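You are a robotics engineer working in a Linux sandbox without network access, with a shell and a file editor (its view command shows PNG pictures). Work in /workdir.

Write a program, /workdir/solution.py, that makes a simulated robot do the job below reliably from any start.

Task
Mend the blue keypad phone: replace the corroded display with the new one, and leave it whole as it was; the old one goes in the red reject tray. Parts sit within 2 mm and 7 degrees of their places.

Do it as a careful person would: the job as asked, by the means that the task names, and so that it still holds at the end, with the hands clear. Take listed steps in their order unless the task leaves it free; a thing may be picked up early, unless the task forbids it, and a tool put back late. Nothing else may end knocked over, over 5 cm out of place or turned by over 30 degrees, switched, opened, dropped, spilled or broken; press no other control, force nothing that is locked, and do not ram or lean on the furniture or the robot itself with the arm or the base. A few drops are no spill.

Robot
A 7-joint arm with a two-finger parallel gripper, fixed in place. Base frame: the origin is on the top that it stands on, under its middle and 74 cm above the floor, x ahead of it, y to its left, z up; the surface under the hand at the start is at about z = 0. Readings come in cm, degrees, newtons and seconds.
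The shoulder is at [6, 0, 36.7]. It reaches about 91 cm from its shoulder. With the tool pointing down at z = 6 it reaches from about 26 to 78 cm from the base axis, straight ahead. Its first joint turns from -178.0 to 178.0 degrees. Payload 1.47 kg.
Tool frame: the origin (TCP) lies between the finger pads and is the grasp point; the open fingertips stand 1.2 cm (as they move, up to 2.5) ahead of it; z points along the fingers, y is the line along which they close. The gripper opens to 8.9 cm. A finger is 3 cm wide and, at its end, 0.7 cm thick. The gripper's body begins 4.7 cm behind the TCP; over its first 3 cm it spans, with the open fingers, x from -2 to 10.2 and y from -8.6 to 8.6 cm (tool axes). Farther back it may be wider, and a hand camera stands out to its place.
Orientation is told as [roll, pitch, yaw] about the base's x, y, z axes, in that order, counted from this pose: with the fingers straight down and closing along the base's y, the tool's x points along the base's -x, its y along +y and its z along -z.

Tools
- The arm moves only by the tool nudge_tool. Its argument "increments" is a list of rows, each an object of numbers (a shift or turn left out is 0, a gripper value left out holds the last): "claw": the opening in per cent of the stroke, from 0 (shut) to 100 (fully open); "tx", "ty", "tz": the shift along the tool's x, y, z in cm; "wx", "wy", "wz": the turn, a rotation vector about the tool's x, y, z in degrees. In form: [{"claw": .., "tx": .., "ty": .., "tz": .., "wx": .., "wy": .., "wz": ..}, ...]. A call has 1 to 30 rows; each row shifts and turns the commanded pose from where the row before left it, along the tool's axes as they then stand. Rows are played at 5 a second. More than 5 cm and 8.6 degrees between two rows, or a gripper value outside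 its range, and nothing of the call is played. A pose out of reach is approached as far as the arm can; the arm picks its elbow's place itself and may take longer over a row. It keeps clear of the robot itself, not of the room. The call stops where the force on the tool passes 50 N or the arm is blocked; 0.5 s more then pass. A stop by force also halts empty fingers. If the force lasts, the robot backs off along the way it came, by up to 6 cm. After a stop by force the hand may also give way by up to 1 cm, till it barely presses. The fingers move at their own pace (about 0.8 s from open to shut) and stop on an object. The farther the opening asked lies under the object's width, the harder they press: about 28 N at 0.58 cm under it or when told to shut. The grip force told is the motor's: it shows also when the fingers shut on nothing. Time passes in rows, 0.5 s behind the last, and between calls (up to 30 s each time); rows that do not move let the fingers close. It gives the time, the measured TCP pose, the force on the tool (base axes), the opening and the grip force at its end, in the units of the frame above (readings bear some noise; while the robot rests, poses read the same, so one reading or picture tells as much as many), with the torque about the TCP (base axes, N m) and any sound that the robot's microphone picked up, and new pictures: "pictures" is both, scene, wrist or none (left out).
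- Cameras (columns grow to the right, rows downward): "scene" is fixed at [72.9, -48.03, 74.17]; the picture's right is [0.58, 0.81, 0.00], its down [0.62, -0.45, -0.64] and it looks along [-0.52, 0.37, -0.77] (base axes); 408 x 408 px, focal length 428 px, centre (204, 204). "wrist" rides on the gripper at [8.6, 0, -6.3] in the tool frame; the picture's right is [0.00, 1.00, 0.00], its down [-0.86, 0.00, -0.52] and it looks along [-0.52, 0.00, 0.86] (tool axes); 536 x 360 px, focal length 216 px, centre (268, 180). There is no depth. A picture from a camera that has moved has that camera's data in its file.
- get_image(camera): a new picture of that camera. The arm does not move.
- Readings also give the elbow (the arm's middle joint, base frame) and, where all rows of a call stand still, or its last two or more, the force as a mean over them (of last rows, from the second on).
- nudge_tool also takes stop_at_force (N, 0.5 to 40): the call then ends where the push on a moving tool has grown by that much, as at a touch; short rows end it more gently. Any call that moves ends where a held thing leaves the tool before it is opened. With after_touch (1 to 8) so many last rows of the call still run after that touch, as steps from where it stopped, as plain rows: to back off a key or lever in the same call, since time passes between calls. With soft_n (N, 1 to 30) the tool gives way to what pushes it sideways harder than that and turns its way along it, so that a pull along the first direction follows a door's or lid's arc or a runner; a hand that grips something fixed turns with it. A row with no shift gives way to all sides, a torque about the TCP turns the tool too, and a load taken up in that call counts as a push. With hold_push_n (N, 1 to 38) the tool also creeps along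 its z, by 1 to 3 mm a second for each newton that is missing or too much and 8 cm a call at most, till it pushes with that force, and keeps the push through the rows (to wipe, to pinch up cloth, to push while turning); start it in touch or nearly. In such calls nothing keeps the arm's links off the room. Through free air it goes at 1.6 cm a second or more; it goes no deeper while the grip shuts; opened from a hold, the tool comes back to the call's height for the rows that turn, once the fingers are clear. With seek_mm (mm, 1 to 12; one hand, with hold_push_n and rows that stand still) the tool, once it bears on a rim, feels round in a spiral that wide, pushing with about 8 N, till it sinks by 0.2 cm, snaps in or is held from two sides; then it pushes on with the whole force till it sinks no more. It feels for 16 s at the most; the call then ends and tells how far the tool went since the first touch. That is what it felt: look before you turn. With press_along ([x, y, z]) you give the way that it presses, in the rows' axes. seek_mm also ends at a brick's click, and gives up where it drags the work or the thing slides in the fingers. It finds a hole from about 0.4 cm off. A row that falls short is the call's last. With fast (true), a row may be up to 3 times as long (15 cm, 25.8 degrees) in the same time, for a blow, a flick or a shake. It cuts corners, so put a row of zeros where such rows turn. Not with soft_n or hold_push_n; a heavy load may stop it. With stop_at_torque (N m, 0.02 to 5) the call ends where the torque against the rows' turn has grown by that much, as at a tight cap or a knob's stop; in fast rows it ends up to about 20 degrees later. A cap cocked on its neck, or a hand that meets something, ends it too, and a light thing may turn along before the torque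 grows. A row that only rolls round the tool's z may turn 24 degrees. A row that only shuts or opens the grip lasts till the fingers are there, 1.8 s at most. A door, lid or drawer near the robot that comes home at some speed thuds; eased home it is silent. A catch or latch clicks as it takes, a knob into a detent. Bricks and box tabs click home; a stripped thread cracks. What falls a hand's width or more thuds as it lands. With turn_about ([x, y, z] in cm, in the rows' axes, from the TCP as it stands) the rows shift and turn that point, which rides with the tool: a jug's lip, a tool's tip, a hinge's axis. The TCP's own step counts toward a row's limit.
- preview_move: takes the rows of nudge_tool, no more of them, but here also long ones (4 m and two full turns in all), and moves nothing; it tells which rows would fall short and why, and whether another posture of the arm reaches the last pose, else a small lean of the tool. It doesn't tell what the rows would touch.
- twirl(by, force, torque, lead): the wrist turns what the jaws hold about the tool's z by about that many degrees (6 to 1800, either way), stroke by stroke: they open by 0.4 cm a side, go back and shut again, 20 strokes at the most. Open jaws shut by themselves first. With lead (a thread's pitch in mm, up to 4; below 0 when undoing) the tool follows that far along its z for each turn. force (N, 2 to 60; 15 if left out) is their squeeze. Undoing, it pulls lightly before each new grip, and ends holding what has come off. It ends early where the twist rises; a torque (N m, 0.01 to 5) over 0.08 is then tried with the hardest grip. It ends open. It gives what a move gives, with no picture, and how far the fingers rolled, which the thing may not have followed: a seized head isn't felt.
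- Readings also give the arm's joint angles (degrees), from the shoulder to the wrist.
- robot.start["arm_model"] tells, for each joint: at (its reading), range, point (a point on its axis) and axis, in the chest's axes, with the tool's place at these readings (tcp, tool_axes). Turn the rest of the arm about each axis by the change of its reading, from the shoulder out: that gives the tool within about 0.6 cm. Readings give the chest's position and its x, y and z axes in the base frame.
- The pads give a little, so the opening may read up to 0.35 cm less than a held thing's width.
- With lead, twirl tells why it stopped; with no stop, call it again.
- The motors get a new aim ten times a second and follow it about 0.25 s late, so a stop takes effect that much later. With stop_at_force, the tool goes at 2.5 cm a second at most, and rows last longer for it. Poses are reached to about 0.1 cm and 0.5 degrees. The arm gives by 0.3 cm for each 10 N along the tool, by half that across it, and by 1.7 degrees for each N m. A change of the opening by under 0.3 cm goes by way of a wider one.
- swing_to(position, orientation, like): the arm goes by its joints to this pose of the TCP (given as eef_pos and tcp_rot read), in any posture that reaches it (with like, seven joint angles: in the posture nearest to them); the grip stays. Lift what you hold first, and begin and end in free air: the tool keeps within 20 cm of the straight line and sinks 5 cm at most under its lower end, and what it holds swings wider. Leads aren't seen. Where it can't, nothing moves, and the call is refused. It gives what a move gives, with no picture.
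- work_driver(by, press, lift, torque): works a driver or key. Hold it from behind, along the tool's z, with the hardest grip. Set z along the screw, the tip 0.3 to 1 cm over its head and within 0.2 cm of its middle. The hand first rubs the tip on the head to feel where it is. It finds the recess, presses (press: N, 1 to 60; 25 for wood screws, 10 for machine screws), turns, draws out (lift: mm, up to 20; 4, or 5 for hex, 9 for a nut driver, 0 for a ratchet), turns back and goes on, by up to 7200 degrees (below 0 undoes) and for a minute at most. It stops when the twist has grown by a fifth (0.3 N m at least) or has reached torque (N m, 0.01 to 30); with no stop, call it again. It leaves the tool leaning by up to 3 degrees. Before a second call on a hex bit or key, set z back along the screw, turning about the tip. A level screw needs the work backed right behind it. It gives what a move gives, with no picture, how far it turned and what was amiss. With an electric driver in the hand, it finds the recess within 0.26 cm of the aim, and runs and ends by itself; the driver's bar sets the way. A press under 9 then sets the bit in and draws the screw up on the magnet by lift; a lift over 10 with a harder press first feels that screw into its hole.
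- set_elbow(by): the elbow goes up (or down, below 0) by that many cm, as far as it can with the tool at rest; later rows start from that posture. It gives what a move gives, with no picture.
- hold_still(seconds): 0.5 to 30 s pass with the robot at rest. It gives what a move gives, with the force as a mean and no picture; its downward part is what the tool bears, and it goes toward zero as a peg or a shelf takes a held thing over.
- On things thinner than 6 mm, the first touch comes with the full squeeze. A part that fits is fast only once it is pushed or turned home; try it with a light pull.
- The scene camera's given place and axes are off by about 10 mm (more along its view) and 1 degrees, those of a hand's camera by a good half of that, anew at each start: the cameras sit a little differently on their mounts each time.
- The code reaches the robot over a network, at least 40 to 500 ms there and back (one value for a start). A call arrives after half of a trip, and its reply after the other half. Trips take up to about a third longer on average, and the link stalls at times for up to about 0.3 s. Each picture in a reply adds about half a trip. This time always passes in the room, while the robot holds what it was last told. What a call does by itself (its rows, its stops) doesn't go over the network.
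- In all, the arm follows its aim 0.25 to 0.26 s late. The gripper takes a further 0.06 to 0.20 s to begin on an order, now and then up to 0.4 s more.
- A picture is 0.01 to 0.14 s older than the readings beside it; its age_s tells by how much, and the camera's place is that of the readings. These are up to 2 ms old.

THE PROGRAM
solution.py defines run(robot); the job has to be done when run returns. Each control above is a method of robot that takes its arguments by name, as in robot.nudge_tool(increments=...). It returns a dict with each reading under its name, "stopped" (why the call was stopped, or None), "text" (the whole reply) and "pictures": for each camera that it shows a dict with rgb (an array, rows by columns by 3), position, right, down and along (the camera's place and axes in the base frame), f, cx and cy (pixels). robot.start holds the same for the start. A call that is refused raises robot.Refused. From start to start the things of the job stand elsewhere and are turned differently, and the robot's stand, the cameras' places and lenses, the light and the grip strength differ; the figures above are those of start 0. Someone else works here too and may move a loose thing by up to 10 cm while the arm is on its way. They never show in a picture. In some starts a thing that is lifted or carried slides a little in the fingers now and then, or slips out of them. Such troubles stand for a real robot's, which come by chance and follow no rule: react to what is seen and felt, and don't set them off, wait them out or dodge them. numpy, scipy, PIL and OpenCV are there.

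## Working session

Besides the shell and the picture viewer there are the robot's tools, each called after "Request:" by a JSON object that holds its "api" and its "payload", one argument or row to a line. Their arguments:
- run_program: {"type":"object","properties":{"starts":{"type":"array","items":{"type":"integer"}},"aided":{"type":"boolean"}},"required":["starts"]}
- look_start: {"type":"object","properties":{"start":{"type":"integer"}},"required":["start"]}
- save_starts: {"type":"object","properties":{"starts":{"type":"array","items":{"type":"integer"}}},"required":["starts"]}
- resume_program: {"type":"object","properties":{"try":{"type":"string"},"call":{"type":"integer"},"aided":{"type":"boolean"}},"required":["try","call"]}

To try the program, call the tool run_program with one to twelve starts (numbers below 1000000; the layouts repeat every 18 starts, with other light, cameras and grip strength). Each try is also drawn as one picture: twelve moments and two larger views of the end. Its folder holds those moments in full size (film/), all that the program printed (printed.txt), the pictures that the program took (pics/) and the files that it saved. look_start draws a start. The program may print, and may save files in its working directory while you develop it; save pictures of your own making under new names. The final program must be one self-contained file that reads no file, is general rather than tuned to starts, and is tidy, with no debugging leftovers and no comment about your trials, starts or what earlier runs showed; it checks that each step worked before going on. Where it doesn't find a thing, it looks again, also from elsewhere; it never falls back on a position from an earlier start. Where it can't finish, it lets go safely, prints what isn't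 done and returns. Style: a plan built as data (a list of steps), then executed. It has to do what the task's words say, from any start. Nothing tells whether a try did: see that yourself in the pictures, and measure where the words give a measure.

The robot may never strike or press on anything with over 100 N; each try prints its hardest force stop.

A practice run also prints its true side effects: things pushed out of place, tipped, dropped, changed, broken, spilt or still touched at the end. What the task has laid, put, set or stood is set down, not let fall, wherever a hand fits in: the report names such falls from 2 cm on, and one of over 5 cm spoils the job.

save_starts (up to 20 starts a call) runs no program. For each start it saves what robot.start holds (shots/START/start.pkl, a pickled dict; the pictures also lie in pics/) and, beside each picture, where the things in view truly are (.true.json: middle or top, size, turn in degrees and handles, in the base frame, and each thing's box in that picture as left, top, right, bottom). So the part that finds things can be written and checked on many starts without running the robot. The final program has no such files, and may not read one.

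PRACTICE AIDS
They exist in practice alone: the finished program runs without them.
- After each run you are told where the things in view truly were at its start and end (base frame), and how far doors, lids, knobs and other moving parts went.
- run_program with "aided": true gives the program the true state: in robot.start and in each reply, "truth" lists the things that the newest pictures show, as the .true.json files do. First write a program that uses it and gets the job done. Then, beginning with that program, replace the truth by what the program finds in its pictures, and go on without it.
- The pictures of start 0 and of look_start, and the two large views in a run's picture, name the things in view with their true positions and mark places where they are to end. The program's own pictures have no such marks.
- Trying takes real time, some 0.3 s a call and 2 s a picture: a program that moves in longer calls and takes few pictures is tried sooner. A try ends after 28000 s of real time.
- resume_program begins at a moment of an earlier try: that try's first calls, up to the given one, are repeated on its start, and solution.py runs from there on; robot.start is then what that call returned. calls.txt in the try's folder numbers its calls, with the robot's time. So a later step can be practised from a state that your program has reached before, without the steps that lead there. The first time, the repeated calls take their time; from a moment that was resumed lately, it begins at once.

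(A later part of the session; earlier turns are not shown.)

```bash
cd /workdir && cat src/p2*
```

```text
# ---------------------------------------------------------------- seeing

# Ranges of log(red / green), log(blue / green) and log brightness, counted from the table top's,
# then the width of the fade beyond them and the weight of that colour as evidence.
PALETTE = {
    "table": ((-0.03, 0.05), (-0.07, 0.04), (-0.9, 0.3), 0.04, 1.0),
    "paper": ((-0.09, 0.0), (0.06, 0.19), (-0.45, 0.7), 0.04, 1.0),
    "light": ((-0.1, 0.0), (0.06, 0.22), (-0.8, 0.7), 0.06, 1.0),
    "grey": ((-0.12, -0.03), (0.12, 0.26), (-0.95, 0.1), 0.06, 1.0),
    "dark": ((-0.18, 0.0), (0.12, 0.4), (-3.0, -0.85), 0.1, 1.0),
    "blue": ((-0.6, -0.26), (0.45, 0.9), (-1.7, 0.1), 0.12, 1.5),
    "purple": ((0.03, 0.5), (0.3, 1.0), (-1.7, 0.1), 0.1, 2.0),
    "red": ((0.4, 1.5), (-0.15, 0.25), (-1.9, 0.1), 0.15, 1.5),
    "orange": ((0.27, 0.6), (-1.4, -0.15), (-1.2, 0.3), 0.1, 3.0),
    "rust": ((0.14, 0.4), (-0.35, -0.05), (-1.5, -0.4), 0.06, 1.0),
    "verdigris": ((-0.55, -0.18), (-0.08, 0.16), (-1.4, -0.1), 0.06, 1.0),
}
TABLE_TONE = np.array([0.08, -0.2, 5.15])
FAINT_EDGE = 0.035
REACH = 85


def tones(rgb):
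    logs = np.log(rgb + 8.0)
    return np.dstack([logs[..., 0] - logs[..., 1], logs[..., 2] - logs[..., 1], logs.mean(axis=2)])


def sample(image, pixels, method=cv2.INTER_LINEAR):
    """Values of an image at a 2-D array of pixel places; zero outside it."""
    return cv2.remap(image, (pixels - 0.5).astype(np.float32), None, method)


class Camera:
    """What has been learnt about a camera: the error of its given pose and the table's tone in it."""

    def __init__(self):
        self.error = np.eye(4)
        self.table = TABLE_TONE.copy()


class View:
    """One picture, with the maps that poses are judged by."""

    def __init__(self, picture, camera):
        self.camera = camera
        self.given = np.eye(4)
        self.given[:3, :3] = Rotation.from_matrix(
            np.array([picture[axis] for axis in ("right", "down", "along")]).T).as_matrix()
        self.given[:3, 3] = picture["position"]
        self.focal, self.centre = picture["f"], np.array([picture["cx"], picture["cy"]])
        self.rgb = cv2.GaussianBlur(np.asarray(picture["rgb"], np.float32), (0, 0), 0.6)
        self.tones = tones(self.rgb)
        self.open = np.ones(self.rgb.shape[:2], np.float32)
        self.maps = {}

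    @property
    def frame(self):
        return self.given @ self.camera.error

    def project(self, points, frame=np.eye(4), eye=None):
        seen = place(inverse(self.frame if eye is None else eye) @ frame, points)
        return np.where(seen[..., 2:] > 0.5,
                        self.centre + self.focal * seen[..., :2] / np.maximum(seen[..., 2:], 0.5), -99.0)

    def lift(self, pixels, height):
        """Points at the given heights that show at these pixels; nan where there are none."""
        rays = np.c_[(pixels - self.centre) / self.focal, np.ones(len(pixels))] @ self.frame[:3, :3].T
        reach = (height - self.frame[2, 3]) / np.where(rays[:, 2] < -0.05, rays[:, 2], np.nan)
        return self.frame[:3, 3] + rays * reach[:, None]

    def hide(self, corners, margin):
        """Leave out the part of the picture that a convex body covers."""
        seen = place(inverse(self.frame), corners)
        ahead, behind = seen[seen[:, 2] > 0.5, None], seen[seen[:, 2] <= 0.5]
        if not len(ahead):
            return
        cuts = ahead + (behind - ahead) * ((0.5 - ahead[..., 2]) / (behind - ahead)[..., 2])[..., None]
        seen = np.concatenate([ahead[:, 0], cuts.reshape(-1, 3)])
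        hull = cv2.convexHull(np.round(self.centre + self.focal * seen[:, :2] / seen[:, 2:]).astype(np.int32))
        cv2.fillConvexPoly(self.open, hull, 0)
        cv2.polylines(self.open, [hull], True, 0, 2 * margin + 1)
        self.maps.clear()

    def learn_table(self, phone):
        """Take the table's tone from a ring around the phone's fixture."""
        ring = np.array([(x, y, 0) for x, y, _, _ in rim(PLATE._replace(x=(-12, 12), y=(-8, 8)), 0.5)])
        pixels = self.project(ring, phone)
        found = sample(self.tones, pixels[None])[0]
        found = found[self.shows(pixels) & (np.abs(found - TABLE_TONE) < [0.2, 0.25, 1.0]).all(axis=1)]
        if len(found) > 20:
            self.camera.table = np.median(found, axis=0)
            self.maps.clear()

    def shows(self, pixels):
        return sample(self.open, pixels[None])[0] > 0.99

    def reference(self):
        """Tone of the table top in this picture, whose exposure may differ from the last one's."""
        if "reference" not in self.maps:
            alike = np.abs(self.tones[..., :2] - self.camera.table[:2]).max(axis=2) < 0.04
            level = np.percentile(self.tones[alike, 2], 65) if alike.mean() > 0.03 else self.camera.table[2]
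            self.maps["reference"] = np.r_[self.camera.table[:2], level].astype(np.float32)
        return self.maps["reference"]

    def share(self, colour):
        """From 0 to 1, how well each pixel matches a colour."""
        if colour == "stained":
            stains = np.maximum(self.share("rust"), self.share("verdigris"))
            return cv2.dilate(cv2.blur(stains, (2, 2)), np.ones((7, 7)))
        *ranges, fade, _ = PALETTE[colour]
        low, high = np.array(ranges, np.float32).T + self.reference()
        beyond = np.maximum(low - self.tones, self.tones - high) * np.float32([1, 1, 0.3])
        return np.clip(1 - beyond.max(axis=2) / fade, 0, 1)

    def evidence(self, colour, blur):
        """From -1 to 1, how much each pixel speaks for a colour; 0 where the hand is in the way."""
        if (colour, blur) not in self.maps:
            self.maps[colour, blur] = cv2.GaussianBlur((2 * self.share(colour) - 1) * self.open, (0, 0), blur)
        return self.maps[colour, blur]

    def contrast(self, blur):
        """Products of the picture's gradients (xx, xy, yy), which give the contrast across any line."""
        if blur not in self.maps:
            smooth = cv2.GaussianBlur(self.rgb, (0, 0), blur) * (1 + blur) / np.exp(self.reference()[2]) / 2
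            down, right = np.gradient(smooth, axis=(0, 1))
            products = np.dstack([(a * b).mean(axis=2) for a, b in ((right, right), (right, down), (down, down))])
            self.maps[blur] = np.where(self.open[..., None] > 0, products,
                                       np.float32([1, 0, 1]) * FAINT_EDGE ** 2).astype(np.float32)
        return self.maps[blur]


def visible_edges(shape, frame, view):
    """Indices of the edge points that a view shows, with their pixels and the edges' normals there."""
    pixels = view.project(shape.edges, frame)
    run = view.project(shape.edges + 0.05 * shape.along, frame) - pixels
    normals = run[:, ::-1] * [1, -1] / np.maximum(np.linalg.norm(run, axis=1, keepdims=True), 1e-9)
    other_end = view.project(shape.edges + shape.wall[:, None] * shape.frame[:3, 2], frame)
    wall_pixels = np.abs(((other_end - pixels) * normals).sum(axis=1))
    facing = ((place(inverse(frame), view.frame[None, :3, 3]) - shape.edges) * shape.outward).sum(axis=1) > 0
    seen = (shape.wall <= 0) | (facing & (wall_pixels > 3.5))
    index = np.flatnonzero(seen & view.shows(pixels + 3 * normals) & view.shows(pixels - 3 * normals))
    return index, pixels[index], normals[index]


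def colour_score(shape, frames, view, blur):
    pixels = view.project(shape.spots, frames)
    total, weights = 0.0, 0.0
    for colour in np.unique(shape.colours):
        chosen = shape.colours == colour
        weight = PALETTE[colour][-1] if colour in PALETTE else 1.0
        total = total + weight * sample(view.evidence(colour, blur), pixels[:, chosen]).sum(axis=1)
        weights += weight * chosen.sum()
    return total / weights


def edge_score(shape, frames, view, blur):
    """Mean contrast, from 0 to 1, across the edges; the first frame decides which of them show."""
    index, _, normals = visible_edges(shape, frames[0], view)
    if len(index) < 8:
        return np.zeros(len(frames))
    products = sample(view.contrast(blur), view.project(shape.edges[index], frames))
    mix = np.c_[normals[:, 0] ** 2, 2 * normals[:, 0] * normals[:, 1], normals[:, 1] ** 2]
    strength = np.sqrt(np.maximum((products * mix).sum(axis=2), 0))
    return (strength / (strength + FAINT_EDGE)).mean(axis=1)


def match(shape, frames, views, blur):
    """How well a shape in each of these poses explains the views: about 1 if it is there, 0 if not."""
    return np.mean([0.5 * colour_score(shape, frames, view, blur) + edge_score(shape, frames, view, blur)
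                    for view in views], axis=0)


def climb(shape, start, views, spread, rounds=8, count=250):
    """Random search around a pose, narrowing round by round."""
    best, cover = np.zeros(6), np.diag(np.square(spread))
    for blur in np.geomspace(3.0, 0.8, 3).repeat(rounds // 3 + 1)[-rounds:]:
        trials = RANDOM.multivariate_normal(best, cover, count)
        trials[0] = best
        scores = match(shape, start @ twist(trials), views, blur) - 0.002 * np.square(trials / spread).sum(axis=1)
        elite = trials[np.argsort(-scores)[:count // 12]]
        best = elite[:count // 25].mean(axis=0)
        cover = 0.8 * (elite - best).T @ (elite - best) / len(elite) + 0.15 * cover
    return start @ twist(best)


def measure_edges(shape, frame, view, reach):
    """Edge points of the shape, with the places and normals of the picture's edges next to them."""
    index, pixels, normals = visible_edges(shape, frame, view)
    keep = shape.sharp[index]
    index, pixels, normals = index[keep], pixels[keep], normals[keep]
    if not len(index):
        return index, pixels, normals
    steps = np.arange(-reach - 1, reach + 1.01, 0.25)
    lines = pixels[:, None] + steps[:, None] * normals[:, None]
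    sideways = (normals[:, ::-1] * [1, -1])[:, None]
    profile = np.mean([sample(view.rgb, lines + s * sideways, cv2.INTER_CUBIC) for s in (-1.5, 0, 1.5)], axis=0)
    slope = np.linalg.norm(profile[:, 4:] - profile[:, :-4], axis=2) / np.exp(view.reference()[2])
    before, middle, after, steps = slope[:, :-2], slope[:, 1:-1], slope[:, 2:], steps[3:-3]
    merit = np.where((middle >= before) & (middle > after), middle * np.exp(-np.square(steps / reach)), 0)
    row, peak = np.arange(len(index)), merit.argmax(axis=1)
    bend = np.minimum((before - 2 * middle + after)[row, peak], -1e-9)
    shift = steps[peak] + 0.125 * np.clip((before - after)[row, peak] / bend, -1, 1)
    keep = merit[row, peak] > FAINT_EDGE
    return index[keep], (pixels + shift[:, None] * normals)[keep], normals[keep]


def edge_errors(shape, frame, view, measured, eye=None):
    index, pixels, normals = measured
    return ((view.project(shape.edges[index], frame, eye) - pixels) * normals).sum(axis=1)


def polish(shape, frame, views, prior, spread):
    """Least-squares fit of the edges, held to a prior pose as firmly as its spread says."""
    for reach in (2.5, 2.0, 1.5):
        measured = [measure_edges(shape, frame, view, reach) for view in views]

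        def errors(step):
            trial = frame @ twist(step)
            misses = np.concatenate([edge_errors(shape, trial, *pair) for pair in zip(views, measured)])
            return np.r_[misses / np.sqrt(np.hypot(misses, 0.5) / 0.5), offset(prior, trial) / spread]

        frame = frame @ twist(least_squares(errors, np.zeros(6), x_scale=[1, 1, 1, 10, 10, 10], max_nfev=8).x)
    return frame


def quality(shape, frame, views):
    return match(shape, frame[None], views, 0.8)[0]


def track(shape, start, views, spread):
    """Pose of a shape that should be near the given one, and how well it matches there."""
    frame = polish(shape, climb(shape, start, views, np.array(spread)), views, start, np.array(spread))
    return frame, quality(shape, frame, views)


def guesses(shape, view, heights, count=4000):
    """Level poses, turned at random, that put the shape's telling colour where the view has it."""
    _, blobs = cv2.connectedComponents((view.evidence(shape.clue, 0.8) > 0.2).astype(np.uint8))
    rows, columns = np.nonzero(blobs)
    if not len(rows):
        return np.zeros((0, 4, 4))
    odds = np.bincount(blobs.ravel())[blobs[rows, columns]] ** -0.5
    chosen = RANDOM.choice(len(rows), count, p=odds / odds.sum())
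    frames = twist(np.outer(RANDOM.uniform(-180, 180, count), [0, 0, 0, 0, 0, 1]))
    arms = np.einsum("kij,kj->ki", frames[:, :3, :3], RANDOM.choice(shape.spots[shape.colours == shape.clue], count))
    levels = RANDOM.choice(heights, count) + arms[:, 2]
    frames[:, :3, 3] = view.lift(np.c_[columns[chosen], rows[chosen]] + 0.5, levels) - arms
    return frames[np.hypot(frames[:, 0, 3], frames[:, 1, 3]) < REACH]


def search(shape, view, heights, spread, count=3):
    """Likely poses of a shape anywhere in a view, best first, each with its quality."""
    trials, found = guesses(shape, view, heights), []
    if not len(trials):
        return found
    trials = trials[np.argsort(-colour_score(shape, trials, view, 2.0))[:150]].repeat(12, axis=0)
    trials = trials @ twist(RANDOM.normal(size=(len(trials), 6)) * spread)
    trials = trials[np.argsort(-colour_score(shape, trials, view, 1.5))]
    while len(trials) and len(found) < count:
        first = trials[0]
        found.append(track(shape, first, [view], spread))
        near = np.linalg.norm(trials[:, :2, 3] - first[:2, 3], axis=1) < np.ptp(shape.spots[:, 1])
        trials = trials[~near | (trials[:, :3, 0] @ first[:3, 0] < 0.7)]
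    return sorted(found, key=lambda result: -result[1])


def calibrate(views, phone):
    """Fit the camera's error and the phone's pose to views from several sides; gives the pose."""
    camera, slack = views[0].camera, np.array([0.6, 0.6, 0.6, 0.8, 0.8, 0.8])
    frames = [track(PHONE, phone, [view], (0.8, 0.8, 0.5, 1, 1, 2))[0] for view in views]
    for _ in range(3):
        measured = [measure_edges(PHONE, frame, view, 1.5) for frame, view in zip(frames, views)]

        def errors(step):
            error, trial = camera.error @ twist(step[:6]), phone @ pose(step[6], step[7], yaw=step[8])
            misses = [edge_errors(PHONE, trial, view, edges, view.given @ error)
                      for view, edges in zip(views, measured)]
            return np.concatenate([*misses, 0.3 * offset(np.eye(4), error) / slack])

        step = least_squares(errors, np.zeros(9), loss="soft_l1", f_scale=0.4).x
        camera.error, phone = camera.error @ twist(step[:6]), phone @ pose(step[6], step[7], yaw=step[8])
        frames = [phone] * len(views)
    return phone
```

```bash
cd /workdir && cat src/p3*
```

```text
# ---------------------------------------------------------------- the hand, its reach and its room

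STROKE = 8.9
SHOULDER = np.array([6.0, 0.0, 36.7])
DOWN = pose(roll=180)
SINK = np.array([0, 0, -1.0])
HAND = [((-2.2, 2.2), (-4.8, 4.8), (-8, -4.7)), ((-3.2, 3.2), (-4.8, 4.8), (-14, -8)),      # palm
        ((-5.2, -2), (-1.9, 1.9), (-13.2, -7.7)), ((-1, 1), (-5.9, 5.9), (-16.2, -14)),    # fittings
        ((7, 10.6), (-1.6, 1.6), (-9.3, -5.5)), ((3, 8), (-0.7, 0.7), (-12.5, -7.7)),      # camera
        ((-4.2, 4.2), (-1.8, 1.8), (-30, -12)), ((-1.8, 1.8), (-4.2, 4.2), (-30, -12))]    # wrist
FINGER = [(1.5, 0.7, 0, 1.2), (1.5, 1.3, 1.2, 3.7), (1.2, 2.7, 3.7, 4.8), (1.2, 4.1, 4.8, 8.5)]
PLATFORM = np.array([(-13.2, 13.2), (-12.2, 21.4), (6.5, 10)])
PEDESTAL = [PLATFORM, ((-9, 9), (-9, 9), (0, 6.5)), ((0, 12), (-6, 6), (10, 45))]
Boxes = namedtuple("Boxes", "centres axes halves")


def fingertip(width):
    """How far the fingertips stand ahead of the TCP at this opening."""
    return np.interp(width, [0, 2.67, 4.01, 4.87, 5.81, 7.1, STROKE], [2.43, 2.5, 2.42, 2.33, 2.15, 1.85, 1.22])


def fingers(width):
    tip, gap = fingertip(width), width / 2
    return [((-half, half), span(side * gap, side * (gap + thickness)), (tip - back, tip - front))
            for side in (-1, 1) for half, thickness, front, back in FINGER]


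def corners(extent):
    return np.array(list(itertools.product(*extent)), float)


def boxes(frames, extents, margin=0.0):
    """The boxes that these extents make in each of the frames."""
    frames, extents = np.reshape(frames, (-1, 4, 4)), np.asarray(extents, float)
    return Boxes(place(frames, extents.mean(axis=2)).reshape(-1, 3),
                 frames[:, :3, :3].repeat(len(extents), axis=0),
                 np.tile(np.ptp(extents, axis=2) / 2 + margin, (len(frames), 1)))


def collides(frames, extents, obstacles, margin=0.0):
    """For each frame, whether a box that rides on it meets an obstacle (separating axis test)."""
    riders = boxes(frames, extents, margin)
    sizes = [np.einsum("kij,kj->ki", np.abs(group.axes), group.halves) for group in (riders, obstacles)]
    gaps = obstacles.centres - riders.centres[:, None]
    i, j = np.nonzero((np.abs(gaps) < sizes[0][:, None] + sizes[1]).all(axis=2))
    own, other = riders.axes[i].swapaxes(1, 2), obstacles.axes[j].swapaxes(1, 2)
    axes = np.concatenate([own, other, np.cross(own[:, :, None], other[:, None]).reshape(-1, 9, 3)], axis=1)
    depth = (np.abs(axes @ riders.axes[i]) @ riders.halves[i][..., None]
             + np.abs(axes @ obstacles.axes[j]) @ obstacles.halves[j][..., None]
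             - np.abs(axes @ gaps[i, j][..., None]))
    hit = np.zeros(len(riders.centres), bool)
    hit[i[(depth > -1e-9).all(axis=(1, 2))]] = True
    return hit.reshape(-1, len(extents)).any(axis=1)


def in_reach(frames):
    """Whether the arm can fold enough for each tool pose, without its elbow sticking far out behind."""
    upper_arm, forearm, hand, wrist_offset = 29.8, 35.1, 24.7, 7.6
    axis = frames[:, :3, 2]
    wrist = frames[:, :3, 3] - hand * axis - SHOULDER
    aside = wrist - axis * (wrist * axis).sum(axis=1, keepdims=True)
    wrist -= wrist_offset * aside / np.linalg.norm(aside, axis=1, keepdims=True)
    gap = np.linalg.norm(wrist, axis=1)
    bend = np.arccos(np.clip((upper_arm ** 2 + gap ** 2 - forearm ** 2) / (2 * upper_arm * gap), -1, 1))
    overhang = -upper_arm * np.cos(np.arcsin(wrist[:, 2] / gap) + bend)
    return (gap > 14.1) & (gap < 61) & (overhang < 12) & (np.abs(polar(frames)[:, 5]) < 168)


# ---------------------------------------------------------------- ways for the hand

def polar(frames):
    """Bearing, radius and height about the first joint, two leans, and the camera's turn from outward."""
    x, y = frames[..., 0, 3] - SHOULDER[0], frames[..., 1, 3] - SHOULDER[1]
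    bearing = np.degrees(np.arctan2(y, x))[..., None]
    turns = Rotation.from_matrix((twist(bearing * [0, 0, 0, 0, 0, -1]) @ frames @ DOWN)[..., :3, :3])
    return np.concatenate([bearing, np.stack([np.hypot(x, y), frames[..., 2, 3]], axis=-1),
                           turns.as_euler("XYZ", degrees=True)], axis=-1)


def from_polar(stations):
    swing = Rotation.from_rotvec(stations[..., :1] * [0, 0, 1], degrees=True)
    points = swing.apply(stations[..., [1, 0, 2]] * [1, 0, 1]) + SHOULDER * [1, 1, 0]
    turns = swing * Rotation.from_euler("XYZ", stations[..., 3:], degrees=True)
    return twist(np.concatenate([points, turns.as_rotvec(degrees=True)], axis=-1)) @ DOWN


def effort(first, second):
    """Length of the way between polar stations, with four degrees counting as a centimetre."""
    change = second - first
    arc = np.radians(change[..., 0]) * np.maximum(first[..., 1], second[..., 1])
    turn = np.linalg.norm(change[..., 3:] + change[..., :1] * [0, 0, 1], axis=-1)
    return np.maximum(np.hypot(arc, np.hypot(change[..., 1], change[..., 2])), turn / 4)


def steps(first, second):
    """Closely spaced stations that lead from the first one to the second."""
    return np.linspace(first, second, int(1.25 * effort(first, second)) + 2)[1:]


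def legs(stations):
    return [from_polar(steps(*ends)) for ends in zip(stations, stations[1:]) if effort(*ends) > 0.01]


def plain_routes(first, last, rise):
    """Routes between two stations: the direct one first, then higher and farther from the base."""
    routes = {}
    for lift, radius in itertools.product((-50, 0, rise / 2, rise), (0, 20, 23, 27, 33)):
        level = max(first[2], last[2]) + lift
        out, back = (np.r_[end[0], max(end[1], radius), max(end[2], level), end[3:]] for end in (first, last))
        for turn in ([], [np.r_[out[:3], back[3:]]], [np.r_[back[:3], out[3:]]]):
            stations = np.array([first, out, *turn, back, last])
            routes[stations.tobytes()] = stations
    return sorted(routes.values(), key=lambda route: effort(route[:-1], route[1:]).sum() + 3 * route[:, 2].max())


def winding_route(first, last, rise, is_free):
    """A route through a narrow place, or None: trees grow at random from both ends until they meet."""
    low = np.minimum(first, last) - [20, 6, 0, 12, 12, 120]
    high = np.maximum(first, last) + [20, 8, rise, 12, 12, 120]
    trees = [[first]], [[last]]

    def grow(tree, aim):
        branch = tree[np.argmin(effort(np.array([branch[-1] for branch in tree]), aim))]
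        stations = steps(branch[-1], aim)
        count = np.argmin([*is_free(stations), False])
        if count:
            tree.append([*branch, stations[count - 1]])
        return count > 0, count == len(stations)

    for turn in range(500):
        own, other = trees if turn % 2 else trees[::-1]
        if grow(own, RANDOM.uniform(low, high))[0] and grow(other, own[-1][-1])[1]:
            route, rest = [first], trees[0][-1][1:] + trees[1][-1][-2::-1]
            while rest:
                skip = max(i for i, stop in enumerate(rest) if i == 0 or is_free(steps(route[-1], stop)).all())
                route, rest = route + [rest[skip]], rest[skip + 1:]
            return route
    return None


def line(start, goal, step):
    """Evenly spaced poses on the straight line from start to goal."""
    change = offset(start, goal)
    count = int(max(np.linalg.norm(change[:3]) / step, np.linalg.norm(change[3:]) / 4)) + 1
    return start @ twist(np.outer(np.arange(1, count + 1) / count, change))


def thinned(start, frames, step, turn):
    """As few of the frames as keep every step and turn within these limits."""
    kept = [start]
    for frame, following in zip(frames, frames[1:]):
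        change = offset(kept[-1], following)
        if np.linalg.norm(change[:3]) > step or np.linalg.norm(change[3:]) > turn:
            kept.append(frame)
    return kept[1:] + [frames[-1]]


# ---------------------------------------------------------------- the robot

class Arm:
    """The robot's controls in terms of poses, with its latest readings."""

    def __init__(self, robot):
        self.robot = robot
        self.wrist, self.scene = Camera(), Camera()
        self.latches = 0
        self.read(robot.start)

    def listen(self, reply):
        """Keep count of the latches: one that takes snaps, one that lets go pops."""
        self.latches += sum(row.count("snap") - row.count("pop")
                            for row in reply["text"].splitlines() if row.startswith("heard"))
        return reply

    def read(self, reply):
        turn = Rotation.from_euler("xyz", reply["tcp_rot"], degrees=True).as_rotvec(degrees=True)
        self.pose = twist(np.r_[reply["eef_pos"], turn]) @ pose(pitch=180)
        self.width, self.joints = reply["width"], np.array(reply["joint angles"])
        self.listen(reply)

    def rows(self, frames):
        return [dict(zip(("tx", "ty", "tz", "wx", "wy", "wz"), map(float, offset(before, after))))
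                for before, after in zip([self.pose, *frames], frames)]

    def play(self, rows, **options):
        """Play rows; tells whether they were stopped."""
        for first in range(0, len(rows), 30):
            reply = self.robot.nudge_tool(increments=rows[first:first + 30], **options)
            self.read(reply)
            if reply["stopped"]:
                if "left the tool" in reply["stopped"]:
                    raise Slip("the part slipped out of the fingers")
                return True
        return False

    def follow(self, frames):
        if self.play(self.rows(frames)) or distance(self.pose, frames[-1]) > 0.8:
            raise Trouble("the hand did not get where it was sent")

    def move(self, goal, step=1.0):
        self.follow(line(self.pose, goal, step))

    def drive(self, way, step):
        """Follow the legs of a route, with a short rest at each corner so that it is not cut."""
        frames = [self.pose]
        for leg in way:
            frames += thinned(frames[-1], leg, step, 8) + [leg[-1]]
        if way:
            self.follow(frames[1:-1])

    def can_drive(self, way):
        for coarseness in (1, 1.5, 2.5, 4):
            frames = [self.pose]
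            for leg in way:
                frames += thinned(frames[-1], leg, 4 * coarseness, 15 * coarseness)
            if len(frames) <= 30:
                return "would fall short" not in self.listen(self.robot.preview_move(increments=self.rows(frames)))
        return False

    def feel(self, goal, direction, beyond, force=2.5):
        """Go to a pose and a little beyond, slowly at the end, until a touch; tells whether one came."""
        near, far = (pose(*(length * np.asarray(direction))) @ goal for length in (-0.5, beyond))
        if (near[:3, 3] - self.pose[:3, 3]) @ direction > 0:
            frames = [*line(self.pose, near, 0.45), *line(near, far, 0.1)]
        else:
            frames = line(self.pose, far, 0.1)
        return self.play(self.rows(frames), stop_at_force=force)

    def reach_in(self, goal):
        """Go along the tool's axis to just the depth of a goal; tells whether a touch came first."""
        touched = self.feel(goal, goal[:3, 2], -0.1)
        for _ in range(4):
            gap = -float(offset(goal, self.pose)[2])
            if touched or not 0.03 < abs(gap) < 0.5:
                break
            touched = self.play([{"tz": gap / 2}] * 2, stop_at_force=2.5)
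        return touched

    def shift(self, vector):
        """The row for a shift that is given in the base frame."""
        return dict(zip(("tx", "ty", "tz"), map(float, vector @ self.pose[:3, :3])))

    def sink(self, depth, force=2.5):
        """Go straight down in steps so small that the hand keeps its line; tells whether it touched."""
        return self.play([self.shift(0.1 * SINK)] * round(depth / 0.1), stop_at_force=force)

    def line_up(self, goal, held):
        """Dip to a goal for the held part from just above, until the part is right on it."""
        self.move(raised(goal @ inverse(held), 0.3))
        touched = self.sink(0.3)
        for _ in range(6):
            miss = goal[:3, 3] - (self.pose @ held)[:3, 3]
            if touched or np.hypot(*miss[:2]) < 0.035:
                return
            touched = self.play([self.shift(miss * [0.6, 0.6, 1] - 0.3 * SINK)] + [self.shift(0.1 * SINK)] * 3,
                                stop_at_force=2.5)

    def is_wound(self):
        """Whether elbow or wrist have wandered far out of the arm's upright plane."""
        return np.abs(self.joints[[2, 4]]).max() > 40

    def straighten(self):
        """Swing them back into it; the tool ends where it began."""
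        bearing, *_, turn = polar(self.pose)
        angles = Rotation.from_matrix((self.pose @ pose(pitch=180))[:3, :3]).as_euler("xyz", degrees=True)
        with contextlib.suppress(self.robot.Refused):
            self.read(self.robot.swing_to(position=self.pose[:3, 3].tolist(), orientation=angles.tolist(),
                                          like=[float(bearing), 0, 0, 160, 0, 20, -float(turn)]))

    def set_opening(self, width, push=0.0):
        """Open or shut the fingers, after a push of that length along them."""
        self.play([{"tz": push}] * (push > 0) + [{"claw": float(np.clip(100 * width / STROKE, 0, 100))}] * 2)

    def view(self, picture):
        """A picture of the wrist camera, with the fingers and the robot's own platform left out."""
        view = View(picture, self.wrist)
        view.hide(corners(PLATFORM + [-0.8, 0.8]), 2)
        for extent in fingers(self.width):
            view.hide(place(self.pose, corners(extent)), 4)
        return view

    def look(self):
        return self.view(self.listen(self.robot.get_image(camera="wrist"))["pictures"]["wrist"])

    def look_from_afar(self):
        return View(self.listen(self.robot.get_image(camera="scene"))["pictures"]["scene"], self.scene)
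```

```bash
cd /workdir && cat src/p4*
```

```text
# ---------------------------------------------------------------- the things and how to hold them

# A grip closes on "width" with the fingertips "tip" above the part's underside, at (x, y) in its frame.
# It closes across the part, or "endwise".  The hand may "lean" about the line of closing, or stand "skew" so that
# the part turns as the fingers close.  With "feel" the fingertips first touch down on what is below.
Grip = namedtuple("Grip", "width tip x y endwise lean skew feel cost", defaults=(0.0, 0.0, False, 0, 0, False, 0.0))
# A grasp adds the tool's pose in the part's frame, the part's pose in the tool's once held, and the opening.
Grasp = namedtuple("Grasp", "grip frame held opening")


def long_grips(width, tips):
    return [Grip(width, tip, x, cost=abs(x) + rank) for rank, tip in enumerate(tips)
            for x in (0, -1.2, 1.2, -2.5, 2.5, -4, 4)]


BOARD_GRIPS = (long_grips(4.5, (-0.35, -0.15)) + [Grip(2.6, 0.12, -1.0, -0.6, feel=True, cost=2.5)]
               + [Grip(4.5, 0.05, lean=lean, feel=True, cost=5) for lean in (-20, 20)])
DISPLAY_GRIPS = [Grip(width, tip, x, 0, endwise, lean, skew, False,
                      endwise + abs(x) + 2 * rank + abs(skew) / 4 + (1 + abs(lean) / 15 if lean else 0))
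                 for width, endwise in ((3.8, False), (4.4, True))
                 for lean in (0, *range(-50, -5, 5), *range(10, 55, 5))
                 for rank, tip in enumerate((-0.45, 0.08) if lean else (0.15, 0.3))
                 for x in (0, -0.8, 0.8, -1.5, 1.5) for skew in (0, -8, 8)]


def grasps(grips):
    """Grasps for each grip, from either end and with a wide or narrow opening, sorted by width and opening."""
    groups = {}
    for grip, side, play in itertools.product(grips, (0, 180), (1.0, 0.5)):
        anchor = 1.5 * np.clip(grip.lean / 45, -1, 1)
        height = grip.tip + (1.5 - abs(anchor)) * np.sin(np.radians(abs(grip.lean)))
        spot = pose(yaw=90 * grip.endwise) @ pose(grip.x, grip.y, height, yaw=side)
        hand = pose(pitch=grip.lean) @ DOWN @ pose(x=-anchor, z=-fingertip(grip.width))
        grasp = Grasp(grip._replace(cost=grip.cost + 2 * (1 - play)), spot @ pose(yaw=grip.skew) @ hand,
                      inverse(spot @ hand), grip.width + play + abs(grip.skew) / 30)
        groups.setdefault((grip.width, grasp.opening), []).append(grasp)
    return groups


def fits_phone(grip):
    """Whether a part held this way can be put into the phone."""
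    return not (grip.endwise or grip.lean or grip.skew or grip.feel) and abs(grip.x) < 0.3 * grip.width


class Seat:
    """A part's place in the phone, and how the hand camera saw it there from the tool pose that took it out.

    The part may latch there, or lie inside a rib of that height, on which the fingertips come to rest.
    """

    def __init__(self, frame, latches=False, rib=-np.inf):
        self.frame, self.latches, self.rib = frame, latches, rib
        self.seen = self.tool = None


class Thing:
    """Something on the bench: its look, its latest pose, the heights at which it may lie flat, and its seat."""

    def __init__(self, name, shape, margin=0.05, grips=(), seat=None, levels=()):
        self.name, self.shape, self.margin = name, shape, margin
        self.grasps, self.seat = grasps(grips), seat
        self.levels = np.array([0, *levels, *([seat.frame[2, 3]] if seat else [])])
        self.frame = None
        self.sure = self.seated = False
        self.failed_tools = []

    def resting(self, frame):
        """The level pose that a measured one stands for, if the thing lies flat on something known; else None."""
        height = self.levels[np.argmin(np.abs(self.levels - frame[2, 3]))]
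        return levelled(frame, height) if abs(height - frame[2, 3]) < 0.25 and tilt(frame) < 12 else None

    def solids(self):
        return self.frame @ self.shape.frame, self.shape.solids

    def corners(self):
        frame, extents = self.solids()
        return place(frame, np.concatenate([corners(extent) for extent in extents]))


Load = namedtuple("Load", "part grasp held")
TRAY_FLOOR, STAND_TOP, BATTERY_TOP = 0.4, 1.27, 2.0
WALL = (-200, 200), (31, 60), (0, 100)  # in the frame of the phone's fixture, which is screwed to the bench
BACK = pose(z=-3.5)
CELL = 0.5
CRUISE = 2.9


class Bench:
    """Where everything is, and where there is room."""

    def __init__(self):
        window = Seat(pose(-3, 0, 2.0), rib=0.15)
        self.phone = Thing("phone", PHONE)
        self.cover = Thing("battery cover", COVER, 0.05, long_grips(5.6, (0.1, 0.4)), Seat(pose(z=3.3), True))
        self.housing = Thing("inner housing", HOUSING, 0.05, long_grips(5.4, (0.4, 0.8)), Seat(pose(z=1.9), True))
        self.board = Thing("circuit board", BOARD, 0.05, BOARD_GRIPS, Seat(pose(z=2.5)), [BATTERY_TOP])
        self.old_display = Thing("corroded display", OLD_DISPLAY, 0.05, DISPLAY_GRIPS, window, [TRAY_FLOOR])
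        self.new_display = Thing("new display", NEW_DISPLAY, 0.05, DISPLAY_GRIPS, window, [STAND_TOP])
        self.stand = Thing("display stand", STAND, 0.1)
        self.tray = Thing("reject tray", TRAY, 0.3)
        self.leaflet = Thing("leaflet", LEAFLET, 1.0)
        self.things = list(vars(self).values())
        marks = np.arange(-REACH, REACH, CELL)
        self.cells = np.dstack([*np.meshgrid(marks, marks), np.zeros((len(marks),) * 2)])
        self.table = np.zeros(self.cells.shape[:2], bool)

    def others(self, thing):
        return [other for other in self.things if other is not thing and other.frame is not None]

    def obstacles(self, skip=None, floor=0.0, margin=0.0):
        groups = [boxes(np.eye(4), PEDESTAL, max(margin, 0.3)),
                  boxes(self.phone.frame, [((-200, 200), (-200, 200), (-10, floor)), WALL])]
        groups += [boxes(*thing.solids(), max(margin, thing.margin)) for thing in self.others(skip)]
        return Boxes(*map(np.concatenate, zip(*groups)))

    def has_room(self, tools, part, *widths):
        """For each tool pose, whether the hand can be there with its fingers at these openings."""
        hand = HAND + [extent for width in widths for extent in fingers(width)]
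        return in_reach(tools) & ~collides(tools, hand, self.obstacles(part))

    def passable(self, tools, width, load):
        """For each tool pose, whether hand and load pass well clear of everything, and above all loose things."""
        obstacles = self.obstacles(load and load.part, CRUISE, 0.35)
        blocked = collides(tools, HAND + fingers(width), obstacles)
        if load:
            blocked |= collides(tools @ load.held, load.part.shape.solids, obstacles)
        return in_reach(tools) & ~blocked

    def free_grasps(self, part):
        """The grasps for which the hand has room on its way in, each with its cost."""
        for (width, opening), group in part.grasps.items():
            tools = part.frame @ np.array([grasp.frame for grasp in group])
            free = np.flatnonzero(self.has_room(tools, part, width, opening))
            for back in (3.5, 2.2, 1.0):
                free = free[self.has_room(tools[free] @ pose(z=-back), part, opening)] if len(free) else free
            if len(free):
                bulk = HAND + [extent for extent in fingers(opening) if extent[2][1] < 0]
                tight = sum(1.0 * collides(tools[free], bulk, self.obstacles(part), gap) for gap in (0.3, 0.6, 1.0))
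                costs = tight + np.abs(polar(tools[free])[:, 5]) / 60
                for failed in part.failed_tools:
                    costs += 2 * ((tools[free, :3, :3] * failed[:3, :3]).sum(axis=(1, 2)) > 2.8)
                yield from ((group[index].grip.cost + cost, group[index]) for index, cost in zip(free, costs))

    def ways(self, start, goal, width, load=None):
        """Free ways from start to goal, low ones first.  A hand that starts in a tight spot may work out of it."""
        first, last = polar(start), polar(goal)

        def is_free(stations):
            free = self.passable(from_polar(stations), width, load)
            return free | ((effort(first, stations) < 3) & (np.cumsum(free) == 0) & tight_start & free.any())

        tight_start, tight_goal = ~self.passable(np.array([start, goal]), width, load)
        for rise in () if tight_goal else (1.0, 4.0, 12.0) if load else (12.0,):
            plain = (route for route in plain_routes(first, last, rise)
                     if is_free(np.concatenate([steps(*ends) for ends in zip(route, route[1:])])).all())
            yield from map(legs, itertools.islice(plain, 0, 7, 3))
            route = winding_route(first, last, rise, is_free)
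            if route:
                yield legs(route)

    def over(self, tool, load, way_in=SINK):
        """The nearest pose back along the way in at which the load can be carried, or None."""
        tools = twist(np.outer(np.arange(1.0, 5, 0.1), [*-way_in, 0, 0, 0])) @ tool
        free = np.flatnonzero(self.passable(tools, load.grasp.grip.width, load))
        return tools[free[1]] if len(free) > 1 else None

    def chart(self, view):
        """Note where a view shows bare table top."""
        pixels = view.project(self.cells.reshape(-1, 3)).reshape(*self.table.shape, 2)
        steep = np.linalg.norm(self.cells - view.frame[:3, 3], axis=2) < 2.5 * view.frame[2, 3]
        self.table |= steep & (sample(view.evidence("table", 1.0), pixels) > 0.3)

    def room(self, part, frames, taken=()):
        """How far the part, lying in each of these poses, would be from other things and the table's edge."""
        free = cv2.morphologyEx(self.table.astype(np.uint8), cv2.MORPH_CLOSE, np.ones((3, 3)))
        for outline in [thing.corners() for thing in self.others(part)] + list(taken):
            cv2.fillConvexPoly(free, cv2.convexHull(np.round((outline[:, :2] + REACH) / CELL).astype(np.int32)), 0)
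        gaps = CELL * cv2.distanceTransform(free, cv2.DIST_L2, 5)
        return sample(gaps, (place(frames, part.shape.edges[::2])[..., :2] + REACH) / CELL + 0.5).min(axis=1)

    def parking(self, part, taken=()):
        """Free places on the table for a part, the best first: near, roomy and in line with the phone."""
        marks = np.arange(-42, 42, 1.5)
        spots = np.array(list(itertools.product(marks, marks, [0], [0], [0], (0, -35, 35, -70, 70, 90, 180))))
        frames = self.phone.frame @ twist(spots)
        room = self.room(part, frames, taken)
        detour = np.linalg.norm(frames[:, :2, 3] - part.frame[:2, 3], axis=1) + np.hypot(*spots[:, :2].T)
        bearing, radius = polar(frames @ DOWN).T[:2]
        swing, wanted = np.abs(bearing - polar(self.phone.frame @ DOWN)[0]), 1.7 + np.ptp(part.shape.edges[:, 0]) / 7
        cost = (detour / 2 + 5 * np.maximum(0, wanted - room) + np.abs(spots[:, 5]) / 5
                + np.maximum(0, 26 - radius) + np.maximum(0, swing - 35) / 3)
        usable = np.flatnonzero((room > 1.5) & (radius > 22))
        return frames[usable[np.argsort(cost[usable])][:1500]]


# ---------------------------------------------------------------- where parts are to go

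class Target:
    """A place for a part: the poses that will do, and a test whether the part is there."""
    base = None
    exact = False

    def __init__(self, bench, part):
        self.bench, self.part = bench, part

    def approaches(self, goals, load):
        """Goals at which the hand has room, no two alike, each with the tool pose to carry the load to."""
        bench, grasp = self.bench, load.grasp
        tools = raised(goals @ inverse(load.held), 0.1 if self.exact else 0.6)
        goals = goals[bench.has_room(tools, self.part, grasp.grip.width, grasp.opening)
                      & bench.has_room(tools @ BACK, self.part, grasp.opening)
                      & (self.exact | (np.abs(polar(tools)[:, 5]) < 120))]
        while len(goals):
            goal = goals[0]
            over = bench.over(goal @ inverse(load.held), load)
            if over is not None:
                yield goal, over
            apart = np.linalg.norm(goals[:, :3, 3] - goal[:3, 3], axis=1)
            goals = goals[(apart > 0.9) | (goals[:, :3, 0] @ goal[:3, 0] < 0.9)]


class OnTable(Target):
    def goals(self):
        """The cover leaves the nearest place to the housing, which comes out after it."""
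        bench, taken = self.bench, []
        if self.part is bench.cover and bench.housing.seated:
            taken = [place(spot, HOUSING.edges) for spot in bench.parking(bench.housing)[:1]]
        return bench.parking(self.part, taken)

    def reached(self):
        frame = self.part.frame
        return frame[2, 3] < 0.25 and tilt(frame) < 3 and self.bench.room(self.part, frame[None])[0] > 1.0


class OnBattery(Target):
    """The thin board rests on the battery, where the fingers can get below its edges again."""
    REST = pose(1.8, 0, BATTERY_TOP)

    def __init__(self, bench, part):
        super().__init__(bench, part)
        self.base = bench.housing

    def goals(self):
        return np.array([self.base.frame @ self.REST @ pose(yaw=yaw) for yaw in (0, 180)])

    def reached(self):
        x, y, z = offset(self.base.frame @ self.REST, self.part.frame)[:3]
        return abs(x) < 1.5 and abs(y) < 1.0 and abs(z) < 0.3 and tilt(self.part.frame) < 3


class InTray(Target):
    def __init__(self, bench, part):
        super().__init__(bench, part)
        self.base = bench.tray

    def inside(self, frames, margin):
        outline = place(inverse(self.base.frame) @ frames, self.part.shape.edges)
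        return (np.abs(outline) < [5.7 - margin, 4.2 - margin, 1.6]).all(axis=(-2, -1))

    def goals(self):
        """Poses near the tray's middle first.  Tipped onto one end, the part can go where the hand must lean."""
        spots = np.array(list(itertools.product(np.arange(-3, 3.1, 0.75), np.arange(-1.5, 1.6, 0.75), [0],
                                                [0], [0], range(0, 360, 30))))
        tips = np.array([0, -10, 10, -20, 20, -30, 30])
        rests = np.array([pose(z=TRAY_FLOOR + 2.2 * np.sin(np.radians(abs(tip))), pitch=tip) for tip in tips])
        level = self.base.frame @ twist(spots)
        turn = np.degrees(np.arccos(np.clip(level[:, :3, 0] @ self.part.frame[:3, 0], -1, 1)))
        cost = (np.hypot(*spots[:, :2].T) + turn / 60)[:, None] + np.abs(tips) / 8
        usable = self.inside(level, 0.7)
        return (level[usable, None] @ rests).reshape(-1, 4, 4)[np.argsort(cost[usable].ravel())]

    def reached(self):
        return self.inside(self.part.frame, -0.3) and self.part.frame[2, 3] > TRAY_FLOOR / 2


class InPhone(Target):
    exact = True

    def goals(self):
        return (self.bench.phone.frame @ self.part.seat.frame)[None]

    def miss(self, frame):
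        """By how much a pose is off the seat: sideways and upward at the worst point, and upward on average."""
        edges = self.part.shape.edges
        shift = place(inverse(self.part.seat.seen) @ frame, edges) - edges
        return np.linalg.norm(shift[:, :2], axis=1).max(), shift[:, 2].max(), shift[:, 2].mean()

    def reached(self):
        return self.part.seated
```

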